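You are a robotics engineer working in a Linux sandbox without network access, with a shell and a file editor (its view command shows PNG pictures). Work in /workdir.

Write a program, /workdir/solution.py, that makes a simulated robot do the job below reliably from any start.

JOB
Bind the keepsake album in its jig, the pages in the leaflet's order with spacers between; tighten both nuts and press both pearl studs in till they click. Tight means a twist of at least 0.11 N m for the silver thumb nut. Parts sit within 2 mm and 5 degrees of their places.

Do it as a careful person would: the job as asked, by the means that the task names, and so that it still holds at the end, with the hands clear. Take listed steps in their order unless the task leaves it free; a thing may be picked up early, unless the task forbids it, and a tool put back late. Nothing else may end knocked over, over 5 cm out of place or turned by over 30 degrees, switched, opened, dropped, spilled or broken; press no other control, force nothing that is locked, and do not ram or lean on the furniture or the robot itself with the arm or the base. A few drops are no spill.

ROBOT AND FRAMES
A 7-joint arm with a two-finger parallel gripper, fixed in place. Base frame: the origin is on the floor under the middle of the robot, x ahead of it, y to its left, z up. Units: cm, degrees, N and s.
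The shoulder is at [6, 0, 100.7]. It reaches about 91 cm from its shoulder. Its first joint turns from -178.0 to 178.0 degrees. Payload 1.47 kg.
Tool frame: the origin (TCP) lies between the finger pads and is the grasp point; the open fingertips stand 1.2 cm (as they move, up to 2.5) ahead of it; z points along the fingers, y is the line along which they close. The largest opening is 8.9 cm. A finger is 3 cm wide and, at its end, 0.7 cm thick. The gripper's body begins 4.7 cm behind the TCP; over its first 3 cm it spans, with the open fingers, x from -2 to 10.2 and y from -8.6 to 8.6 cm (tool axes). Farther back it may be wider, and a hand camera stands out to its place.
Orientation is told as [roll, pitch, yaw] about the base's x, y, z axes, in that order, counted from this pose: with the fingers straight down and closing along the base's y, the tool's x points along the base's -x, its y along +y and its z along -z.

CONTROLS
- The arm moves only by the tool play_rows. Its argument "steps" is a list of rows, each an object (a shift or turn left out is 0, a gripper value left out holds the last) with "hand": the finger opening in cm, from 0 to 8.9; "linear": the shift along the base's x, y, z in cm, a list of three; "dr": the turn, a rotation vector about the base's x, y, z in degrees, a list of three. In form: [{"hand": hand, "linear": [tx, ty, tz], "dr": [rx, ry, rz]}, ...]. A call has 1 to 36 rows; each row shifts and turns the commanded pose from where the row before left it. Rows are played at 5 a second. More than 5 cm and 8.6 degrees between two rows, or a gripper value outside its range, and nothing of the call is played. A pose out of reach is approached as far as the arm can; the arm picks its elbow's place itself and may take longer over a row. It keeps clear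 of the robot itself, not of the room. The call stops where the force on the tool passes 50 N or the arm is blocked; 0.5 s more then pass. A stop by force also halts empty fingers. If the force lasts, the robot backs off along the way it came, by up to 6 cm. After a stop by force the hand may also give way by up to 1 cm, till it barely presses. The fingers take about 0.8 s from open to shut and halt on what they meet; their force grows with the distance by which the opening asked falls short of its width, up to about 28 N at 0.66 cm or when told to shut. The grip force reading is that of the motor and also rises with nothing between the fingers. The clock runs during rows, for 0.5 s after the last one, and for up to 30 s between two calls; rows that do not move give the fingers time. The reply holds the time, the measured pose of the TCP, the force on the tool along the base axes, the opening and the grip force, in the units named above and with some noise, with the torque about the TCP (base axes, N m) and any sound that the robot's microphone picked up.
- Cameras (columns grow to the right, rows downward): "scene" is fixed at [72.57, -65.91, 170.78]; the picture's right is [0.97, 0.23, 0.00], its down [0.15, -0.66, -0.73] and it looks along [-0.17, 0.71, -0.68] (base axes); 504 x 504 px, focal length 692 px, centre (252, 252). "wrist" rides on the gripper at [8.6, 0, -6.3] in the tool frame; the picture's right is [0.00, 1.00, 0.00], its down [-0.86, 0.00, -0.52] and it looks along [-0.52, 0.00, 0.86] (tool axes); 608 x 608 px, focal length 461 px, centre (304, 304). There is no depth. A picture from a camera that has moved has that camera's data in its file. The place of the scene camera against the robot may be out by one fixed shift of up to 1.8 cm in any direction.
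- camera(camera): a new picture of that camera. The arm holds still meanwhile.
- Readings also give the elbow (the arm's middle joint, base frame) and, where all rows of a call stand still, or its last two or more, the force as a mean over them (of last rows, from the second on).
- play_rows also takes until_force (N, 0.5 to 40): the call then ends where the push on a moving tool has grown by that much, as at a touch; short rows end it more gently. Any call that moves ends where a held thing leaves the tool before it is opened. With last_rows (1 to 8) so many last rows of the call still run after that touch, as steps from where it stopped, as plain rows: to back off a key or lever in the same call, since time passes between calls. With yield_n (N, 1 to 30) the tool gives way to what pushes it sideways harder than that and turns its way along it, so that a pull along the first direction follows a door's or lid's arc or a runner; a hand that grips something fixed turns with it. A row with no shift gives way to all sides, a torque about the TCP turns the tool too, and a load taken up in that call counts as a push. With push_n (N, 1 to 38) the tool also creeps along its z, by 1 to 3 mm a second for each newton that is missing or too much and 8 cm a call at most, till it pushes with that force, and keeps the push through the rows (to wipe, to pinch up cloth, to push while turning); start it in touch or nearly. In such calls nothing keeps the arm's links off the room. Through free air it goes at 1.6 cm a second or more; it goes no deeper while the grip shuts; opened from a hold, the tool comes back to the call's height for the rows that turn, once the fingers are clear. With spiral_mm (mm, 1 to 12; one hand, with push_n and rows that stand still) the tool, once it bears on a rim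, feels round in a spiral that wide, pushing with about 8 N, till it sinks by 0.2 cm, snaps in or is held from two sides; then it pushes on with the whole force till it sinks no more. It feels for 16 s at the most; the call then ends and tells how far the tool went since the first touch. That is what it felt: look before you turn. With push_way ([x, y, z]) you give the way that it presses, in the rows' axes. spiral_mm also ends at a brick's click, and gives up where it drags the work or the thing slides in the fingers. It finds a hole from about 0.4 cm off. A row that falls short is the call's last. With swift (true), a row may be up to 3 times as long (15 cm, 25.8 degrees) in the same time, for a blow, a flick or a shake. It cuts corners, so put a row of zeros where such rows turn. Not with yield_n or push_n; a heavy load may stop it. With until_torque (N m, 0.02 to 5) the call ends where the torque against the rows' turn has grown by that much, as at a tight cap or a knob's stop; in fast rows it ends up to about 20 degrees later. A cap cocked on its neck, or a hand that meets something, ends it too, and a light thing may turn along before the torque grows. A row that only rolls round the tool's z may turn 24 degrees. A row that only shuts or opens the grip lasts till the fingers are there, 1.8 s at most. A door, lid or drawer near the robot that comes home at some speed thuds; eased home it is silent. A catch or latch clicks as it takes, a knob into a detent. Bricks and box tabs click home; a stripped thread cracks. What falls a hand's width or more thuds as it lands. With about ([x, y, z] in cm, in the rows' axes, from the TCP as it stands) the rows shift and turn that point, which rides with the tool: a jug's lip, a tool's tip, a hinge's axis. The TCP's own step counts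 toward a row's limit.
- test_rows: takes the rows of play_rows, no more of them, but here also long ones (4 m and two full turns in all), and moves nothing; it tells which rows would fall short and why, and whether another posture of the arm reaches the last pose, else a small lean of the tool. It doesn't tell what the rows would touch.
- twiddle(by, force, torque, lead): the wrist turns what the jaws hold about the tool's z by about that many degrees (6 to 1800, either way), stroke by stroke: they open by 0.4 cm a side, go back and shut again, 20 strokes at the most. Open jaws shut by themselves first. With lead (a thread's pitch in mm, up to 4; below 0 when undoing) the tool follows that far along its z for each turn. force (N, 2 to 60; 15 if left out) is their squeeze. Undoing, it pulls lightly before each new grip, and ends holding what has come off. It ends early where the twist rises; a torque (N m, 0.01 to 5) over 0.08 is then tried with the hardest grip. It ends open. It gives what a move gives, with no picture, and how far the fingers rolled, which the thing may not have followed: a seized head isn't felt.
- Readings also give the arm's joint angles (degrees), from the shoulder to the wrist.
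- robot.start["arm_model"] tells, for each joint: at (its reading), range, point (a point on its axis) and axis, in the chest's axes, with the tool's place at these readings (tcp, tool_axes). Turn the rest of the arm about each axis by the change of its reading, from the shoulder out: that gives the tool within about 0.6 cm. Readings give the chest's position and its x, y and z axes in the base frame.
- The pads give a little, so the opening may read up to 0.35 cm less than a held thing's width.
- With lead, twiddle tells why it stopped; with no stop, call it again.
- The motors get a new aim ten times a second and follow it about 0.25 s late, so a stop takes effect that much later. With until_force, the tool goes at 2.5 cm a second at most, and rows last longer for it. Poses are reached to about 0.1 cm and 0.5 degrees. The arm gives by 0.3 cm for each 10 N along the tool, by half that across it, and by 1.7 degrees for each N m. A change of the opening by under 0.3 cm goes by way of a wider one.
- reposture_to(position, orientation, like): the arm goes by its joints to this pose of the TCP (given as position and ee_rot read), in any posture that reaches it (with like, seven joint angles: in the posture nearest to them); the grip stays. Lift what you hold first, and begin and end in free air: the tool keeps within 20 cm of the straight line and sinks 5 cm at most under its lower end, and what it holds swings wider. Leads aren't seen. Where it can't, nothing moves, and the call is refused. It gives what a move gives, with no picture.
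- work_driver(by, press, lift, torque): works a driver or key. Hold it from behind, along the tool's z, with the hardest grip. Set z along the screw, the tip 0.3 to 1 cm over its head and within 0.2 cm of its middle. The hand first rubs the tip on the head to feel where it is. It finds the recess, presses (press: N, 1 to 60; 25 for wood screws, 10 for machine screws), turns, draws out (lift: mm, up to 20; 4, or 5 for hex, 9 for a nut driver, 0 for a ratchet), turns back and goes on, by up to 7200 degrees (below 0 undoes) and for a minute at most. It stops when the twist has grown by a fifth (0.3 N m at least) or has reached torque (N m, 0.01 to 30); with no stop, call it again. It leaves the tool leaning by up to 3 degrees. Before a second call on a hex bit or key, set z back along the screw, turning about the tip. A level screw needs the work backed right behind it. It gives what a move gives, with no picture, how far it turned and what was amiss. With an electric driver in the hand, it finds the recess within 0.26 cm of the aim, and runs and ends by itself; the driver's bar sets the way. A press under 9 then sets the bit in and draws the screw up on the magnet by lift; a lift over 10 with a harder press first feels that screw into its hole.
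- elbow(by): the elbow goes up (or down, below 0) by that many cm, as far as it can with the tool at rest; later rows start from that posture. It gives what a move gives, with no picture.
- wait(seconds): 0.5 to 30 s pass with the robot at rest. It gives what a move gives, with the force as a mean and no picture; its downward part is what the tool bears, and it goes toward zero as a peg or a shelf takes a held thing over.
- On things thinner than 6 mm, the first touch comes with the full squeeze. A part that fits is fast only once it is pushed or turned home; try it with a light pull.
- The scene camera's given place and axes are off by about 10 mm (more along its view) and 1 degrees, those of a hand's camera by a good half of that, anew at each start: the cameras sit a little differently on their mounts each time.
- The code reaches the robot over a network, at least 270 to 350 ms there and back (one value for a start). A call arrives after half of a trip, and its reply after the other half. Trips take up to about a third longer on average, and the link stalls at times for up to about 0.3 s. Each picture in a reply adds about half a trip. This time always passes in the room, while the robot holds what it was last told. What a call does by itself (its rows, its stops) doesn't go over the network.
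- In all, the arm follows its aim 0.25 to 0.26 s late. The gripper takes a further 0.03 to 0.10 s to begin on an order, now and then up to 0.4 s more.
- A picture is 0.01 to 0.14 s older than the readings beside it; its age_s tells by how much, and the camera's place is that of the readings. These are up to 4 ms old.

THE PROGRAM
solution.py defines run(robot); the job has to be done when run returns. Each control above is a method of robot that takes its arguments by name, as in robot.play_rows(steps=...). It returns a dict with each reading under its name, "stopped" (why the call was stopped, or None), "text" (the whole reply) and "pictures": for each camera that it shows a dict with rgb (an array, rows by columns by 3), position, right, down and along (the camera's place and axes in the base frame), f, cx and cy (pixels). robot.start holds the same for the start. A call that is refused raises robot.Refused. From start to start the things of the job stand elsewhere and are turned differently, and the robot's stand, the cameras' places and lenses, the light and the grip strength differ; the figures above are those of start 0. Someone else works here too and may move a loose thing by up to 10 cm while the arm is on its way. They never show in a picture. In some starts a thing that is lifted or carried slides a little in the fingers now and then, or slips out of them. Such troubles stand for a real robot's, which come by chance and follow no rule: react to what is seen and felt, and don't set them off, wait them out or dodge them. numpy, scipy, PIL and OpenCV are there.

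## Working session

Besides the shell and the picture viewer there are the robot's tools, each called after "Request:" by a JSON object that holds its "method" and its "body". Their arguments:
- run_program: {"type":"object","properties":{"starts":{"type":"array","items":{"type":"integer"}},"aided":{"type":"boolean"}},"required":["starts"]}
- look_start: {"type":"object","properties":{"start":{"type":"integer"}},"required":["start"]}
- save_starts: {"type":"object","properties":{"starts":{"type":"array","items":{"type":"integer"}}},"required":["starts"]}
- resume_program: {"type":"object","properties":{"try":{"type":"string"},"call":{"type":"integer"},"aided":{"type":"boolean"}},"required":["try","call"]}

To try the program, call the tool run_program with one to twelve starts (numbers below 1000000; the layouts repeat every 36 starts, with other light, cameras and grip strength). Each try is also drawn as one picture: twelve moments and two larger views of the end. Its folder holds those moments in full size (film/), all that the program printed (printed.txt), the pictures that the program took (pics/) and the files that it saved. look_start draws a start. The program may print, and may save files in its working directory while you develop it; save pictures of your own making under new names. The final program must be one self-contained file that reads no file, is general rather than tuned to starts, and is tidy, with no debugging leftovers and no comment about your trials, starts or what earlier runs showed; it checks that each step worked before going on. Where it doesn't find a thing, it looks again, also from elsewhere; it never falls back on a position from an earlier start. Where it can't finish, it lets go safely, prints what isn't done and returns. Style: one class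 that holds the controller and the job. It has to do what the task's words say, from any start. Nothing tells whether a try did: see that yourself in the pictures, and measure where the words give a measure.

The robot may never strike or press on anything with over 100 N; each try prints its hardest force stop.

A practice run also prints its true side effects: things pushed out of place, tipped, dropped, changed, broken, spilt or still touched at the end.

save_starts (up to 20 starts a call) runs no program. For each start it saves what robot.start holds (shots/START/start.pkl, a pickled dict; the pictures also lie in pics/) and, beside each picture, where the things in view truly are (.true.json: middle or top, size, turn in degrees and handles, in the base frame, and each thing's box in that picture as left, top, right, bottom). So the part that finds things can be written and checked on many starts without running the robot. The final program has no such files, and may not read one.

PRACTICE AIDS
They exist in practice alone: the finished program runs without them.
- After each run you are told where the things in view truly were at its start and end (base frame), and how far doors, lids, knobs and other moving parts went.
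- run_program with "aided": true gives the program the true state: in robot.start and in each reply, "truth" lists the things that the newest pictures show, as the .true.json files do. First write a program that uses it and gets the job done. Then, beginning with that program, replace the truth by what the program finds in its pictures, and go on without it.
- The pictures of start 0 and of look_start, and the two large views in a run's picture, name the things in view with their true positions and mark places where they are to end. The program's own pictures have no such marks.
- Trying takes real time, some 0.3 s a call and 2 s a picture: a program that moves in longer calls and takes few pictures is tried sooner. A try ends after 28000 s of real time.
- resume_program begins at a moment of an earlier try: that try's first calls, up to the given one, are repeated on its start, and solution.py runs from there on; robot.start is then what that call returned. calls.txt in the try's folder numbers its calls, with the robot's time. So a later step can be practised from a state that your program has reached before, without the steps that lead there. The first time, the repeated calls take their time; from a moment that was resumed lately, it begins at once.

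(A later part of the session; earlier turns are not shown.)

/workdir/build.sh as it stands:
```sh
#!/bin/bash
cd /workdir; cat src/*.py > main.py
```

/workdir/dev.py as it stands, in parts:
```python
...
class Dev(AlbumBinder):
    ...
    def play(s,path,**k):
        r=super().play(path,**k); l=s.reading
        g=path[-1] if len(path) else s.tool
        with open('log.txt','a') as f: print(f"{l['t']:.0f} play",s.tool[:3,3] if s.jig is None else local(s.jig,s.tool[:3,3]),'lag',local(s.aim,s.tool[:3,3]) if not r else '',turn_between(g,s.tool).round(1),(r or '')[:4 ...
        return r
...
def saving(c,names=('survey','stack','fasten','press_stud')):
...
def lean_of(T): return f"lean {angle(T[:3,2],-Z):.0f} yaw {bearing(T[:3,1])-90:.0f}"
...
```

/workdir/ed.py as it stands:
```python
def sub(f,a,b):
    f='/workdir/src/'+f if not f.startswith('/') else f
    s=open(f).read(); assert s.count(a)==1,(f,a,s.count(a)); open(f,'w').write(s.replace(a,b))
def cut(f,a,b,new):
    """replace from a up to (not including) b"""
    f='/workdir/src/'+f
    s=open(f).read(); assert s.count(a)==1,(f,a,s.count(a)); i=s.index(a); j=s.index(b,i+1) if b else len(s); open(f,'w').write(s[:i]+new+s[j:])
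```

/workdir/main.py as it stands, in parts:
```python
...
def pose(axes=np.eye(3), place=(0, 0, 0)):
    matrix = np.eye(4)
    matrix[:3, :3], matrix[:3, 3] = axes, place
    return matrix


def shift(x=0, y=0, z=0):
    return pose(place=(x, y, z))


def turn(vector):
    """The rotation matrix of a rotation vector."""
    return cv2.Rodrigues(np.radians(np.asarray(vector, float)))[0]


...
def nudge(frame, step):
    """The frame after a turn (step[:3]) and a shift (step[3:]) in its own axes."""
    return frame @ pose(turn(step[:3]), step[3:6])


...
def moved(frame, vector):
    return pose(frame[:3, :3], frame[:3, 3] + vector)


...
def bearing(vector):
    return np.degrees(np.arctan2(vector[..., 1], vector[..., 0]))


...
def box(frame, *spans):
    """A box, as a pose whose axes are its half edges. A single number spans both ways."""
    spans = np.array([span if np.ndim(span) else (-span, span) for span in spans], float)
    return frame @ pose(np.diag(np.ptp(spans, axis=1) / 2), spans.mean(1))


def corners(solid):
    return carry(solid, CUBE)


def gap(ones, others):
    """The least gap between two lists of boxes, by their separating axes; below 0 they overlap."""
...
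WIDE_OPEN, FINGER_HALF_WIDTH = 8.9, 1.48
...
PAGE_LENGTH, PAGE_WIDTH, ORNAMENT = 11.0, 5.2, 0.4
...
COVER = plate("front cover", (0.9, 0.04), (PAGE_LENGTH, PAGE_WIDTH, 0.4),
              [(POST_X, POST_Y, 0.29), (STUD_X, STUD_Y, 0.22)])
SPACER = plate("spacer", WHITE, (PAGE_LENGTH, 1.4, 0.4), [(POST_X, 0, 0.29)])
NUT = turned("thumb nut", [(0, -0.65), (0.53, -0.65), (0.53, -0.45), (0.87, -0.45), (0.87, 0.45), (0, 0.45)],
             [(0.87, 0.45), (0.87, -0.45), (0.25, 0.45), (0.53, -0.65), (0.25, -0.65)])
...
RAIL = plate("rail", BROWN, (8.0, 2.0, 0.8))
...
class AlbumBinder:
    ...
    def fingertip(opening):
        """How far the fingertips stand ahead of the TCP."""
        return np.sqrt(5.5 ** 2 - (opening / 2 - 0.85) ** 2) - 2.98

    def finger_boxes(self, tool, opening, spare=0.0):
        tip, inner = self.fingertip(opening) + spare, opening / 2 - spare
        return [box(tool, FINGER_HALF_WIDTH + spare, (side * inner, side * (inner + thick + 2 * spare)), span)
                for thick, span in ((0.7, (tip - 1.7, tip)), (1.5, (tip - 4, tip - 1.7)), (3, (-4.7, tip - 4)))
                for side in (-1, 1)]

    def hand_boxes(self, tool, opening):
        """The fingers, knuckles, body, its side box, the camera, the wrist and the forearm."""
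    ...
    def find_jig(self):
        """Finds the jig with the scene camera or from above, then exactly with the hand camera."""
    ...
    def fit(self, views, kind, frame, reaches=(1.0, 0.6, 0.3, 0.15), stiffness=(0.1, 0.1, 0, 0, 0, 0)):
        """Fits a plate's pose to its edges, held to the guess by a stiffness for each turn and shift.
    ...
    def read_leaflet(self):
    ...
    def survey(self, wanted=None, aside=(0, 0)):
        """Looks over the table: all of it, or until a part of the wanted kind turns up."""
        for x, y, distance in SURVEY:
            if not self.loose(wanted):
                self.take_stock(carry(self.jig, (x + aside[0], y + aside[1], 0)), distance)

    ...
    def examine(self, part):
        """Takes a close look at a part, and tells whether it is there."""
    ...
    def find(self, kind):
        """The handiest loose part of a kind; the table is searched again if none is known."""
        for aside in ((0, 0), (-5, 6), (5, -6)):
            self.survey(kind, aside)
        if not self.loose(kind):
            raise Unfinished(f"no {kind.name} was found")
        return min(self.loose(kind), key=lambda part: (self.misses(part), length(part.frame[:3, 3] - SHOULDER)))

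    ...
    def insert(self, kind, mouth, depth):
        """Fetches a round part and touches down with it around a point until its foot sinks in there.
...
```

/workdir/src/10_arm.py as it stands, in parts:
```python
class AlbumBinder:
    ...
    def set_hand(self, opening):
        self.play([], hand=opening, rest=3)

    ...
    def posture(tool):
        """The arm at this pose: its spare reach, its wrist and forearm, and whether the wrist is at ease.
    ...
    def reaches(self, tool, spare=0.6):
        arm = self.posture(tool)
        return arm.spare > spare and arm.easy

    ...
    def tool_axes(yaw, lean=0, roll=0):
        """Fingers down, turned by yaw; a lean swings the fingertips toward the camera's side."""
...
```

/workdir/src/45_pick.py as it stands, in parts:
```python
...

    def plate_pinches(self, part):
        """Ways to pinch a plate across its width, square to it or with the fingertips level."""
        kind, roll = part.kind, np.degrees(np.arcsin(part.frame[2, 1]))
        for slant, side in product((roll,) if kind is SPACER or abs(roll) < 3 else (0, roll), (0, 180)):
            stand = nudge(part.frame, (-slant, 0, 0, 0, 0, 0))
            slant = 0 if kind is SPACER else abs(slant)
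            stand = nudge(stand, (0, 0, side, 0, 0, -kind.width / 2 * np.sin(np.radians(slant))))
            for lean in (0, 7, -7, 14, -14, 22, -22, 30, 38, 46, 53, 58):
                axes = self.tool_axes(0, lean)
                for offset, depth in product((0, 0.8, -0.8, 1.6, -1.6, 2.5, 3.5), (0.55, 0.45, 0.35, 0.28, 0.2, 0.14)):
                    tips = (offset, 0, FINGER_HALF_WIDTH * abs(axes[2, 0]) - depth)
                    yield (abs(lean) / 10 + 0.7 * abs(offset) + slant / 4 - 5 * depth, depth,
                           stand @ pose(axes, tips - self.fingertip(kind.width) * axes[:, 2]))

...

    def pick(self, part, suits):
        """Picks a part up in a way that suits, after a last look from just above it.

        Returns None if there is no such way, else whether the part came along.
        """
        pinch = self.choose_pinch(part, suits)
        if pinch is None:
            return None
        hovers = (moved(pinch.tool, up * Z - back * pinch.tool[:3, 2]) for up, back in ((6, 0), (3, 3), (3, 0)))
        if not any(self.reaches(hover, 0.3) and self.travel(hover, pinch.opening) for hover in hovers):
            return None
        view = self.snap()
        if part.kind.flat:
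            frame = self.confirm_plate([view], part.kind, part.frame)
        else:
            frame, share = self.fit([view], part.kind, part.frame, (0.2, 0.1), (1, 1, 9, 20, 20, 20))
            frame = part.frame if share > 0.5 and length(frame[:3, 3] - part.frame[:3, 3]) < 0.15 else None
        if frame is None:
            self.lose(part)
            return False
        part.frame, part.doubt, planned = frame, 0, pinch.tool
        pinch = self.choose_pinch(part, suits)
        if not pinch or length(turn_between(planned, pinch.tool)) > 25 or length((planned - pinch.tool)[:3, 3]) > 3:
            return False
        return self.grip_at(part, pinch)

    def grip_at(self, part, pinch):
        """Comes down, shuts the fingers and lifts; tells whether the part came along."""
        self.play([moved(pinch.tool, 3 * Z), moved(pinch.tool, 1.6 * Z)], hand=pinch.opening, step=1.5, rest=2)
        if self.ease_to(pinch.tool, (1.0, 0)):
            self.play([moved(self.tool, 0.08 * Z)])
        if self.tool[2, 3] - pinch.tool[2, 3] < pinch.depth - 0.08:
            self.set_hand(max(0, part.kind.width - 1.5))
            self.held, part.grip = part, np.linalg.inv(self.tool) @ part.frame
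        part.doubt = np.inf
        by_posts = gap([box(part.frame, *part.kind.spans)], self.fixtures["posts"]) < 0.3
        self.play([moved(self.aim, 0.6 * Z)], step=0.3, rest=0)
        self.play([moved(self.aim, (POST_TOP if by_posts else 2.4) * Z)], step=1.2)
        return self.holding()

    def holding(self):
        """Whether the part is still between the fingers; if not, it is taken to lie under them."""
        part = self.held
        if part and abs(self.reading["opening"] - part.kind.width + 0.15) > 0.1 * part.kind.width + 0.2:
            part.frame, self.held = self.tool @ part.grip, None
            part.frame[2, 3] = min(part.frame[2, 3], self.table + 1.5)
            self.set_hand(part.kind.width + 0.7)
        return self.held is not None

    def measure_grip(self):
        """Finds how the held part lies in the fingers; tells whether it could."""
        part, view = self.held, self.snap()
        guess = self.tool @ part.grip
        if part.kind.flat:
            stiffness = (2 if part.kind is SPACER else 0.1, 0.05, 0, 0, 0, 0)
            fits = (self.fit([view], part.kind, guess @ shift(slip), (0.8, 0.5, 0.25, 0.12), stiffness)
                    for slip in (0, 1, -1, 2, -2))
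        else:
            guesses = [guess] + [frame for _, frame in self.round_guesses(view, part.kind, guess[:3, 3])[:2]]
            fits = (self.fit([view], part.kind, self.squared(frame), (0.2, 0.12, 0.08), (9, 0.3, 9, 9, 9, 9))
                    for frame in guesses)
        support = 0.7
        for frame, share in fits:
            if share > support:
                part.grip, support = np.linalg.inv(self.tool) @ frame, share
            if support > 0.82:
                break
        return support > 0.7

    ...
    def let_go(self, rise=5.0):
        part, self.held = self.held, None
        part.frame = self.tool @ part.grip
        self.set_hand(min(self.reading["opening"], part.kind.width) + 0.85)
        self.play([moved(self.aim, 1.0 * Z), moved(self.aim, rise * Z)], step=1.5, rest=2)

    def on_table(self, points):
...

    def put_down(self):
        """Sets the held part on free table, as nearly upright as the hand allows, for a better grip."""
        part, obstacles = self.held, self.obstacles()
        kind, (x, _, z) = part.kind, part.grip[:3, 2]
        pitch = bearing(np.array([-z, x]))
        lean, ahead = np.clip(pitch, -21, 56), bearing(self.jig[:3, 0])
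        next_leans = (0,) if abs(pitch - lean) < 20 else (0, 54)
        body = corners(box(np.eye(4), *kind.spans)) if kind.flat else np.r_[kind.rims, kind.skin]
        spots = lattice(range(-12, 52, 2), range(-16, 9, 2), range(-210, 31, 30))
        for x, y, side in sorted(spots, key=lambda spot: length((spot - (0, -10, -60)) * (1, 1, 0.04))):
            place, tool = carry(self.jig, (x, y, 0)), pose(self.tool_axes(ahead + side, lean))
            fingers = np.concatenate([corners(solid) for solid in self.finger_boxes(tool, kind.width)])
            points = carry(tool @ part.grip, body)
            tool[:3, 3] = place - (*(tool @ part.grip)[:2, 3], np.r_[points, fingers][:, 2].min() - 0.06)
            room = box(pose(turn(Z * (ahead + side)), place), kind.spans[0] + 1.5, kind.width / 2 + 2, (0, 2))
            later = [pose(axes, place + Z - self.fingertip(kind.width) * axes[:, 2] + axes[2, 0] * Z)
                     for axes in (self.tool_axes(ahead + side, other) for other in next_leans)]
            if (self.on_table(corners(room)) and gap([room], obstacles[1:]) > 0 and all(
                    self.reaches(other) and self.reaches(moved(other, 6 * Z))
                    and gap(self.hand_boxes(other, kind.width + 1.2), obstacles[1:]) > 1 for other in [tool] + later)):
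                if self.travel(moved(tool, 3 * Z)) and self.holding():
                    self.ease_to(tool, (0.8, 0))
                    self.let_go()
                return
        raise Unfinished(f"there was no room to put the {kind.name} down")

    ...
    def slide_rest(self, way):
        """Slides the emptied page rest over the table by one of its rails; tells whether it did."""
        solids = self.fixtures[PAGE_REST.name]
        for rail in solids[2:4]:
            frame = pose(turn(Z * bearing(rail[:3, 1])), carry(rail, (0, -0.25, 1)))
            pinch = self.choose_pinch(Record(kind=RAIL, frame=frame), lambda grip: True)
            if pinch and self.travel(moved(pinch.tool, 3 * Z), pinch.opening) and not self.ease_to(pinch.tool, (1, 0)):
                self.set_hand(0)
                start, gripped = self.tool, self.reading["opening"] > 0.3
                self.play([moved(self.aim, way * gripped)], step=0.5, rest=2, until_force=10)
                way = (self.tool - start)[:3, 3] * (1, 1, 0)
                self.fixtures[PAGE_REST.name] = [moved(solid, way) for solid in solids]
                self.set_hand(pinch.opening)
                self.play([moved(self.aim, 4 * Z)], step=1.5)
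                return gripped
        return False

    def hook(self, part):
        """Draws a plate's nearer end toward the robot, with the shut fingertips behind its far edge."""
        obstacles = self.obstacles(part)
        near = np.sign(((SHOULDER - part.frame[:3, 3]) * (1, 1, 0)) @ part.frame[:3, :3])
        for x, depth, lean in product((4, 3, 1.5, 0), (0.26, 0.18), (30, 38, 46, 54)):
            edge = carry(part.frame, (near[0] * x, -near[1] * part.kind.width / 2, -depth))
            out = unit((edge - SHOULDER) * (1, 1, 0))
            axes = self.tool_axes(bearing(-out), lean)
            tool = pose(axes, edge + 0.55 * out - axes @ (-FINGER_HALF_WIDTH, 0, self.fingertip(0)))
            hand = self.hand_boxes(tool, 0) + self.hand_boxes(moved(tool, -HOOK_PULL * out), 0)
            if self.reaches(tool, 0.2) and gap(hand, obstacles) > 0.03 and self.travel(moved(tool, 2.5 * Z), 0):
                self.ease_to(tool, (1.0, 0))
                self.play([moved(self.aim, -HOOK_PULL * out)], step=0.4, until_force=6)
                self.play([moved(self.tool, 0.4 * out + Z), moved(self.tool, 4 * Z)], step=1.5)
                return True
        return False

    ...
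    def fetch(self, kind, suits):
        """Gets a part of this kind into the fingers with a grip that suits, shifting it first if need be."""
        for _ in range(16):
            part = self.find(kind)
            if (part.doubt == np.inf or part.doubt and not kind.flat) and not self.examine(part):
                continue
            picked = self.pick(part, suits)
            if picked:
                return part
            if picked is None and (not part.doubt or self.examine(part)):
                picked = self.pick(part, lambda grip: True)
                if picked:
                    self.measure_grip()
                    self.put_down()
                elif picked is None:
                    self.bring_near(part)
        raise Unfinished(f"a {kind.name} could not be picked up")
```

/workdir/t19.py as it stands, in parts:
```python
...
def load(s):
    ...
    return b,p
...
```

View /workdir/v/m.png

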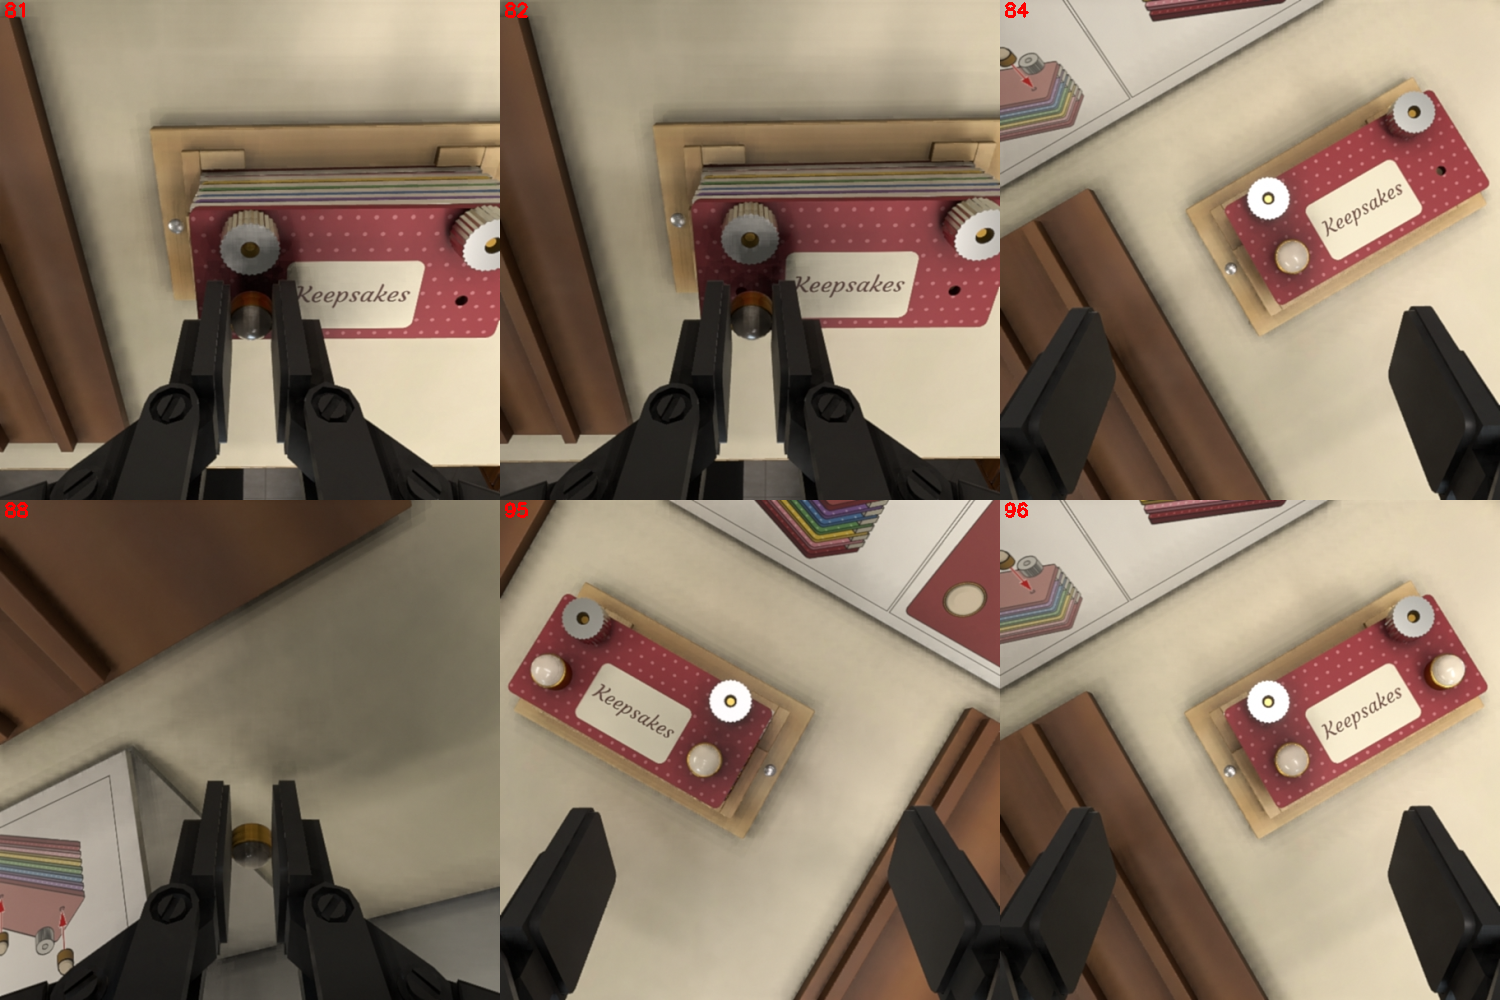

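```bash
cd /workdir && ls -l --time-style=full-iso runs/033_start0/v0*.pkl | awk '{print substr($7,1,8), substr($9,length($9)-6,3)}' | tr '\n' ';' ; echo; sed -n 4,36p runs/033_start0/printed.txt | cut -c1-170; sed -n 61,83p runs/033_start0/printed.txt | cut -c1-170
```

```text
02:40:48 001;02:40:54 002;02:40:56 003;02:41:00 004;02:41:03 005;02:41:09 006;02:41:15 007;02:41:19 008;02:41:28 009;02:41:33 010;02:41:42 011;02:41:50 012;02:42:01 013;02:42:11 014;02:42:22 015;02:42:41 016;02:43:05 017;02:43:10 018;02:43:25 019;02:43:45 020;02:43:50 021;02:44:04 022;02:44:28 023;02:44:33 024;02:44:48 025;02:45:12 026;02:45:17 027;02:45:30 028;02:45:54 029;02:45:59 030;02:46:17 031;02:46:42 032;02:46:48 033;02:47:02 034;02:47:30 035;02:47:37 036;02:47:54 037;02:48:20 038;02:48:25 039;02:48:43 040;02:49:06 041;02:49:11 042;02:49:29 043;02:49:53 044;02:49:59 045;02:50:18 046;02:50:41 047;02:50:47 048;02:51:09 049;02:51:19 050;02:51:40 051;02:51:45 052;02:52:03 053;02:52:09 054;02:52:27 055;02:52:35 056;02:52:59 057;02:53:27 058;02:53:49 059;02:53:57 060;02:54:03 061;02:54:11 062;02:54:24 063;02:54:42 064;02:54:57 065;02:55:02 066;03:01:00 067;03:01:05 068;03:01:10 069;03:01:13 070;03:01:24 071;03:01:39 072;03:01:54 073;03:02:01 074;03:07:53 075;03:07:58 076;03:08:04 077;03:08:10 078;03:09:03 079;03:09:59 080;03:10:17 081;03:10:24 082;03:11:43 083;03:11:50 084;03:11:54 085;03:11:58 086;03:12:37 087;03:12:51 088;03:13:19 089;03:13:26 090;03:14:09 091;03:15:05 092;03:15:25 093;03:15:31 094;03:16:50 095;03:16:57 096;
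110 v15 grip_at: True spacer [-17.46 -13.69   2.1 ] yaw -0.4 tilt [ 0.8 -0.4] lean 0 yaw -225 d0.55 o1.41 [0.01 0.03 2.01] pitch 0.1 roll 0.8
114 v16 measure_grip: True [-0.01 -0.01  2.02] pitch 0.2 roll 0.7 (array([1.  , 1.  , 1.  , 0.33, 1.  ]), np.float64(-0.12))
139 v17 on_posts: spacer [-0.01  0.09  0.1 ] yaw -0.1 tilt [ 0.  -0.4] [0.88 1.   1.   1.   0.75]
157 v18 grip_at: True pink page [34.19 -3.35  1.93] yaw -1.4 tilt [-0.3  0.5] lean 0 yaw -46 d0.55 o5.21 [-0.81  0.05  1.73] pitch 0.1 roll 0.3
162 v19 measure_grip: True [-0.8  -0.02  1.78] pitch 0.7 roll 0.1 (array([1., 1., 1., 1., 1.]), np.float64(-0.08))
185 v20 on_posts: pink page [-0.04  0.04  0.07] yaw -0.1 tilt [-0.3  0.3] [0.88 1.   1.   1.   1.  ]
203 v21 grip_at: True spacer [-17.56  -9.69   2.17] yaw -0.5 tilt [-0.5  0.9] lean 1 yaw -45 d0.55 o1.4 [0.01 0.03 2.  ] pitch 0.4 roll 0.7
206 v22 measure_grip: True [-0.04 -0.02  2.08] pitch 1.1 roll 0.7 (array([1.  , 1.  , 1.  , 0.92, 0.88]), np.float64(-0.17))
234 v23 on_posts: spacer [0.02 0.02 0.15] yaw 0.1 tilt [0.  0.6] [0.83 1.   1.   1.   0.75]
252 v24 grip_at: True yellow page [20.78  5.18  1.89] yaw -1.4 tilt [ 0.1 -0.5] lean 7 yaw -226 d0.55 o5.19 [0.02 0.01 1.83] pitch 7.1 roll 0.1
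256 v25 measure_grip: True [ 0.01 -0.02  1.86] pitch 7.7 roll -0.7 (array([1.  , 1.  , 1.  , 0.92, 0.91]), np.float64(-0.16))
282 v26 on_posts: yellow page [0.09 0.05 0.04] yaw -0.0 tilt [-0.2  0.1] [0.88 1.   0.83 1.   1.  ]
300 v27 grip_at: True spacer [-17.53  -5.72   2.13] yaw -0.3 tilt [1.1 0.8] lean 1 yaw -45 d0.55 o1.4 [0.04 0.05 1.91] pitch -0.1 roll -1.1
303 v28 measure_grip: True [ 0.03 -0.02  1.91] pitch 0.3 roll -1.0 (array([1.  , 1.  , 1.  , 1.  , 0.88]), np.float64(-0.14))
327 v29 on_posts: spacer [ 0.04 -0.04  0.13] yaw 0.2 tilt [0.  0.4] [0.88 1.   1.   1.   0.79]
345 v30 grip_at: True green page [ 33.99 -11.53   1.89] yaw -1.2 tilt [-0.2 -0.2] lean 0 yaw -226 d0.55 o5.2 [-0.01 -0.04  1.76] pitch -0.1 roll -0.3
350 v31 measure_grip: True [ 0.04 -0.01  1.78] pitch 0.2 roll -0.1 (array([1.  , 1.  , 0.58, 1.  , 1.  ]), np.float64(0.06))
372 v32 on_posts: green page [-0.04 -0.01  0.09] yaw -0.3 tilt [-0.9 -0.4] [0.88 1.   0.83 1.   1.  ]
391 v33 grip_at: True spacer [-17.42  -1.7    2.09] yaw -0.4 tilt [ 0.4 -0.5] lean 1 yaw -225 d0.55 o1.4 [ 0.06 -0.1   1.88] pitch 0.1 roll 0.4
394 v34 measure_grip: True [ 0.12 -0.01  1.87] pitch 0.3 roll 0.4 (array([1.  , 1.  , 1.  , 0.42, 1.  ]), np.float64(-0.13))
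416 v35 on_posts: spacer [ 0.01 -0.01  0.2 ] yaw 0.5 tilt [0.  0.4] [0.92 1.   1.   1.   0.79]
434 v36 grip_at: True blue page [20.59 -3.01  1.9 ] yaw -1.5 tilt [ 0.1 -0.6] lean 1 yaw -226 d0.55 o5.23 [-0.04  0.06  1.69] pitch 0.0 roll 0.4
438 v37 measure_grip: True [-0.01 -0.01  1.74] pitch 0.6 roll 0.4 (array([1.  , 1.  , 0.67, 0.92, 1.  ]), np.float64(0.09))
459 v38 on_posts: blue page [-0.07 -0.01  0.07] yaw -0.0 tilt [-0.3 -0.2] [0.88 1.   1.   1.   1.  ]
477 v39 grip_at: True spacer [-17.36   2.32   2.13] yaw -0.4 tilt [-1.6 -0.6] lean 1 yaw -225 d0.55 o1.39 [ 0.01 -0.    1.93] pitch 0.1 roll -1.6
480 v40 measure_grip: True [-0.   -0.01  1.98] pitch 0.6 roll -1.5 (array([1., 1., 1., 1., 1.]), np.float64(-0.15))
502 v41 on_posts: spacer [ 0.02 -0.05  0.14] yaw 0.3 tilt [-0.   0.4] [0.88 1.   1.   1.   0.75]
519 v42 grip_at: True purple page [ 20.37 -11.22   1.88] yaw -1.5 tilt [-0.  -0.4] lean 0 yaw -226 d0.55 o5.23 [0.01 0.01 1.7 ] pitch 0.0 roll -0.1
524 v43 measure_grip: True [ 0.05 -0.01  1.73] pitch 0.6 roll -0.2 (array([1.  , 1.  , 0.5 , 1.  , 0.92]), np.float64(0.13))
545 v44 on_posts: purple page [0.03 0.02 0.08] yaw -0.1 tilt [-0.3 -0.3] [0.83 1.   0.83 1.   1.  ]
563 v45 grip_at: True spacer [-17.33   6.3    2.13] yaw -0.4 tilt [-1.5 -0.7] lean 1 yaw -225 d0.55 o1.4 [ 0.02 -0.04  2.  ] pitch 0.1 roll -1.1
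566 v46 measure_grip: True [-0.01 -0.01  2.05] pitch 0.6 roll -1.1 (array([1., 1., 1., 1., 1.]), np.float64(-0.11))
587 v47 on_posts: spacer [-0.05 -0.01  0.16] yaw 0.9 tilt [0.  0.6] [0.96 1.   1.   1.   0.75]
781 v60 view_album: [-0.08  0.14  4.98] yaw -0.4 tilt [-0.  -0.2]
794 v62 examine: True thumb nut [-27.06  -8.74   1.45] yaw 45.0 tilt [-0. -0.]
816 v63 grip_at: True thumb nut [-27.06  -8.74   1.45] yaw 45.0 tilt [-0. -0.] lean 0 yaw -135 d0.40 o1.76 [0.01 0.02 2.18] pitch 0.1 roll 0.3
819 v64 measure_grip: True [ 0.07 -0.02  2.1 ] pitch 0.9 roll -0.0 (array([1.  , 1.  , 1.  , 0.92]), np.float64(0.01))
830 v64 ease_to: stopped at [-0.    0.08 -0.01] F [-0.3, -0.1, 1.2] stopped in row 5: the force on the tool 
840 v66 ease_to: stopped at [-0.03 -0.03 -0.4 ] F [0.1, 0.1, 0.1] stopped in row 6: the force on the tool 
840 v66 insert: True thumb nut mouth [-3.64  2.05  5.83] foot [-3.67  2.03  5.43]
913 twiddle [-3.67  2.04  8.08] fingers rolled: 1080.0 | strokes: 7
980 twiddle [-3.68  1.99  7.98] fingers rolled: 1080.0 | strokes: 7
1015 twiddle [-3.57  1.91  7.98] fingers rolled: 184.0 | strokes: 4 | stopped: the twist at the wrist rose to the torque asked for
1016 v66 tighten: True [-3.52  1.93 12.  ] joints allow a turn about the tool's z of: [190.0, -200.0]
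1031 v68 view_album: [-0.05  0.12  4.98] yaw -1.0 tilt [-3.1 -0.5]
1041 v70 examine: True thumb nut [-27.81  -2.02   1.45] yaw 45.0 tilt [ 0. -0.]
1062 v71 grip_at: True thumb nut [-27.81  -2.02   1.45] yaw 45.0 tilt [ 0. -0.] lean 0 yaw -135 d0.40 o1.72 [ 0.05 -0.06  2.12] pitch -0.3 roll -0.1
1067 v72 measure_grip: True [-0.02 -0.03  2.  ] pitch 0.4 roll -0.0 (array([1.  , 1.  , 0.91, 0.77]), np.float64(0.0))
1078 v72 ease_to: stopped at [ 0.05 -0.01  0.07] F [0.2, 0.2, 0.6] stopped in row 3: the force on the tool 
1089 v74 ease_to: stopped at [-0.01  0.   -0.38] F [-0.2, 0.3, -0.8] stopped in row 7: the force on the tool 
1089 v74 insert: True thumb nut mouth [3.63 1.97 5.77] foot [3.64 1.99 5.39]
1163 twiddle [3.63 1.96 8.06] fingers rolled: 1090.0 | strokes: 7
1231 twiddle [3.58 1.97 7.79] fingers rolled: 1070.0 | strokes: 7
1255 twiddle [3.63 1.98 7.78] fingers rolled: 99.0 | strokes: 3 | stopped: the twist at the wrist rose to the torque asked for
1257 v74 tighten: True [ 3.69  2.05 11.83] joints allow a turn about the tool's z of: [110.0, -280.0]
1273 v76 view_album: [-0.07  0.12  4.96] yaw -0.3 tilt [-3.5  0.1]
```

```bash
cd /workdir && python3 - <<'E'
from ed import *
cut('45_pick.py','''    def plate_pinches(self, part):''','''    def pick(self, part, suits):''','''    def plate_pinches(self, part, skews):
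        """Ways to pinch a plate across its width, square to it or with the fingertips level.

        Each way is its cost, its depth, the width between the fingers and the tool's pose.
        """
        kind, roll = part.kind, np.degrees(np.arcsin(part.frame[2, 1]))
        for slant, skew, side in product((roll,) if kind is SPACER or abs(roll) < 3 else (0, roll), skews, (0, 180)):
            stand = nudge(part.frame, (-slant, 0, 0, 0, 0, 0))
            slant, stagger = abs(slant) * (kind is not SPACER), np.tan(np.radians(abs(skew)))
            stand = nudge(stand, (0, 0, side, 0, 0, -kind.width / 2 * np.sin(np.radians(slant))))
            width = kind.width * np.hypot(1, stagger) + 0.5 * stagger
            for lean in (0, 7, -7, 14, -14, 22, -22, 30, 38, 46, 53, 58)[7 * (skew != 0):]:
                axes = self.tool_axes(0, lean)
                for offset, depth in product((0, 0.8, -0.8, 1.6, -1.6, 2.5, 3.5), (0.55, 0.45, 0.35, 0.28, 0.2, 0.14)):
                    tips = (0, 0, FINGER_HALF_WIDTH * abs(axes[2, 0]) - depth)
                    if abs(offset) + stagger * kind.width / 2 < 3.8:
                        yield (abs(lean) / 10 + 0.7 * abs(offset) + slant / 4 + abs(skew) - 5 * depth, depth, width,
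                               stand @ pose(turn(Z * skew), X * offset) @ pose(axes, tips - self.fingertip(width) * axes[:, 2]))

    def round_pinches(self, part):
        """Ways to pinch a nut or a stud across its axis, best those that let it be stood upright."""
        axis, bite = part.frame[:3, 2], 0.4 if part.kind is NUT else 0.24
        yaws = range(0, 360, 15) if abs(axis[2]) > 0.99 else bearing(axis) + np.array([0, 180])
        for yaw in yaws:
            pitch = bearing((turn(Z * -yaw) @ axis)[[2, 0]]) if axis[2] < 0.99 else 0
            for lean in {np.clip(pitch, -22, 56), -20, -10, 0, 10, 20, 30, 40, 48, 56}:
                askew = (lean - pitch + 180) % 360 - 180
                left = abs(askew - np.clip(askew, -22, 56))
                axes = self.tool_axes(yaw, lean)
                for offset, share in product((0, 0.5, -0.5, 0.9, -0.9, 1.15, -1.15), (1, 0.75, 0.5)):
                    middle = (offset, 0, self.fingertip(part.kind.width) - share * bite)
                    yield (left / 4 + abs(askew) / 20 + abs(offset) - 3 * share, share * bite, part.kind.width,
                           pose(axes, part.frame[:3, 3] - axes @ middle))

    def choose_pinch(self, part, suits=None):
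        """The best pinch that is in reach and clear of other things, and whose grip suits, or None.

        Where any grip will do, a wide plate may also be pinched askew, which reaches farther.
        """
        obstacles, unsuitable = self.obstacles(part), set()
        skews = (0,) if suits or part.kind.width < PAGE_WIDTH else (0, 12, -12, 22, -22, 30, -30, 37, -37, 44, -44)
        ways = self.plate_pinches(part, skews) if part.kind.flat else self.round_pinches(part)
        for _, depth, width, tool in sorted(ways, key=lambda way: way[0] - way[3][:3, 1] @ self.tool[:3, 1] / 4):
            grip, raised = np.linalg.inv(tool) @ part.frame, moved(tool, 3 * Z)
            key = tuple(grip[:3, 0 if part.kind.flat else 2:].round(2).flat)
            if key in unsuitable or not (self.reaches(tool) and self.reaches(raised, 0.3)):
                continue
            for opening in (min(width + 1.2, WIDE_OPEN), width + 0.7):
                hand = self.hand_boxes(tool, opening)
                if (gap(hand[:6] + self.finger_boxes(tool, width), obstacles) > 0.05
                        and gap(hand[6:] + self.hand_boxes(raised, opening), obstacles) > 0.5):
                    if suits is None or suits(grip):
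                        return Record(tool=tool, width=width, opening=opening, depth=depth)
                    unsuitable.add(key)
                    break
        return None

''')
sub('45_pick.py','''    def pick(self, part, suits):''','''    def pick(self, part, suits=None):''')
sub('45_pick.py','''self.pick(part, lambda grip: True)''','''self.pick(part)''')
sub('45_pick.py','''Record(kind=RAIL, frame=frame), lambda grip: True)''','''Record(kind=RAIL, frame=frame))''')
sub('45_pick.py','''            self.held, part.grip = part, np.linalg.inv(self.tool) @ part.frame
''','''            self.held, part.grip, part.width = part, np.linalg.inv(self.tool) @ part.frame, pinch.width
''')
sub('45_pick.py','''        if part and abs(self.reading["opening"] - part.kind.width + 0.15) > 0.1 * part.kind.width + 0.2:''',
'''        if part and not 0.9 * part.kind.width - 0.35 < self.reading["opening"] < 1.1 * part.width + 0.05:''')
sub('45_pick.py','''            self.set_hand(part.kind.width + 0.7)''','''            self.set_hand(part.width + 0.7)''')
sub('45_pick.py','''self.set_hand(min(self.reading["opening"], part.kind.width) + 0.85)''','''self.set_hand(min(self.reading["opening"], part.width) + 0.85)''')
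sub('45_pick.py','''            fits = (self.fit([view], part.kind, guess @ shift(slip), (0.8, 0.5, 0.25, 0.12), stiffness)
                    for slip in (0, 1, -1, 2, -2))''','''            skew = (bearing(part.grip[:3, :3].T @ Y) % 180) - 90
            fits = (self.fit([view], part.kind, nudge(guess, (0, 0, yaw, slip, 0, 0)), (0.8, 0.5, 0.25, 0.12), stiffness)
                    for slip in (0, 1, -1, 2, -2) for yaw in np.linspace(0, skew, int(abs(skew) / 8) + 1))''')
sub('45_pick.py','''            room = box(pose(turn(Z * (ahead + side)), place), kind.spans[0] + 1.5, kind.width / 2 + 2, (0, 2))
            later = [pose(axes, place + Z - self.fingertip(kind.width) * axes[:, 2] + axes[2, 0] * Z)
                     for axes in (self.tool_axes(ahead + side, other) for other in next_leans)]
            if (self.on_table(corners(room)) and gap([room], obstacles[1:]) > 0 and all(
                    self.reaches(other) and self.reaches(moved(other, 6 * Z))
                    and gap(self.hand_boxes(other, kind.width + 1.2), obstacles[1:]) > 1 for other in [tool] + later)):''','''            yaw = bearing((tool @ part.grip)[:3, 0]) if kind.flat else ahead + side
            room = box(pose(turn(Z * yaw), place), kind.spans[0] + 1.5, kind.width / 2 + 2, (0, 2))
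            later = [pose(axes, place + Z - self.fingertip(kind.width) * axes[:, 2] + axes[2, 0] * Z)
                     for axes in (self.tool_axes(ahead + side, other) for other in next_leans)]
            if (self.on_table(corners(room)) and gap([room], obstacles[1:]) > 0 and all(
                    self.reaches(other) and self.reaches(moved(other, 6 * Z))
                    and gap(self.hand_boxes(other, part.width + 1.2), obstacles[1:]) > 1 for other in [tool] + later)):''')
sub('45_pick.py','''        for x, depth, lean in product((4, 3, 1.5, 0), (0.26, 0.18), (30, 38, 46, 54)):''','''        for x, depth, lean in product((2.5, 0), (0.3, 0.22), (30, 38, 46, 54)):''')
sub('45_pick.py','''edge + 0.55 * out''','''edge + 0.7 * out''')
E
./build.sh
python3 - <<'E'
import sys; sys.path.insert(0,'/workdir')
from t19 import *
for s in (0,1,2,3,18,25,28,30,35,26,19,10,4):
    b,p=load(s); t=time.time(); k=b.choose_pinch(p); 
    print(s,round(time.time()-t,1),k and (lean_of(k.tool),round(k.width,2),round(k.opening,2),k.depth,round(b.posture(k.tool).spare,2),round((bearing((np.linalg.inv(k.tool)@p.frame)[:3,:3].T@Y)%180)-90)))
E
cat > solution.py <<'E'
import sys; sys.path.insert(0,'/workdir')
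from dev import *
def run(robot):
    c=Dev(robot); c.verbose=False; saving(c,())
    c.find_jig(); c.read_leaflet(); J=c.jig
    c.survey()
    part=c.find(COVER); c.examine(part)
    if c.pick(part):
        for k in range(3): c.measure_grip(); c.play([],rest=10); print(c.reading['opening'])
        c.put_down(); c.examine(part)
E
```

```text
0 2.3 None
1 5.2 ('lean 30 yaw -141', np.float64(6.89), np.float64(8.09), 0.2, np.float64(0.62), -42)
2 2.9 ('lean 47 yaw -222', np.float64(6.29), np.float64(7.49), 0.28, np.float64(0.65), 30)
3 3.7 ('lean 30 yaw -204', np.float64(6.29), np.float64(7.49), 0.35, np.float64(0.69), 30)
18 3.3 ('lean 38 yaw -222', np.float64(6.29), np.float64(7.49), 0.45, np.float64(0.95), 30)
25 4.8 ('lean 46 yaw -131', np.float64(6.29), np.float64(7.49), 0.2, np.float64(1.67), -33)
28 3.2 None
30 4.3 None
35 2.1 ('lean 42 yaw -223', np.float64(6.89), np.float64(8.09), 0.55, np.float64(0.81), 37)
26 7.9 None
19 0.5 ('lean 47 yaw -224', np.float64(5.2), np.float64(6.4), 0.55, np.float64(1.04), 0)
10 1.0 ('lean 52 yaw -133', np.float64(5.2), np.float64(6.4), 0.55, np.float64(0.71), 0)
4 2.6 ('lean 38 yaw -121', np.float64(5.42), np.float64(6.62), 0.28, np.float64(1.22), -13)
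```

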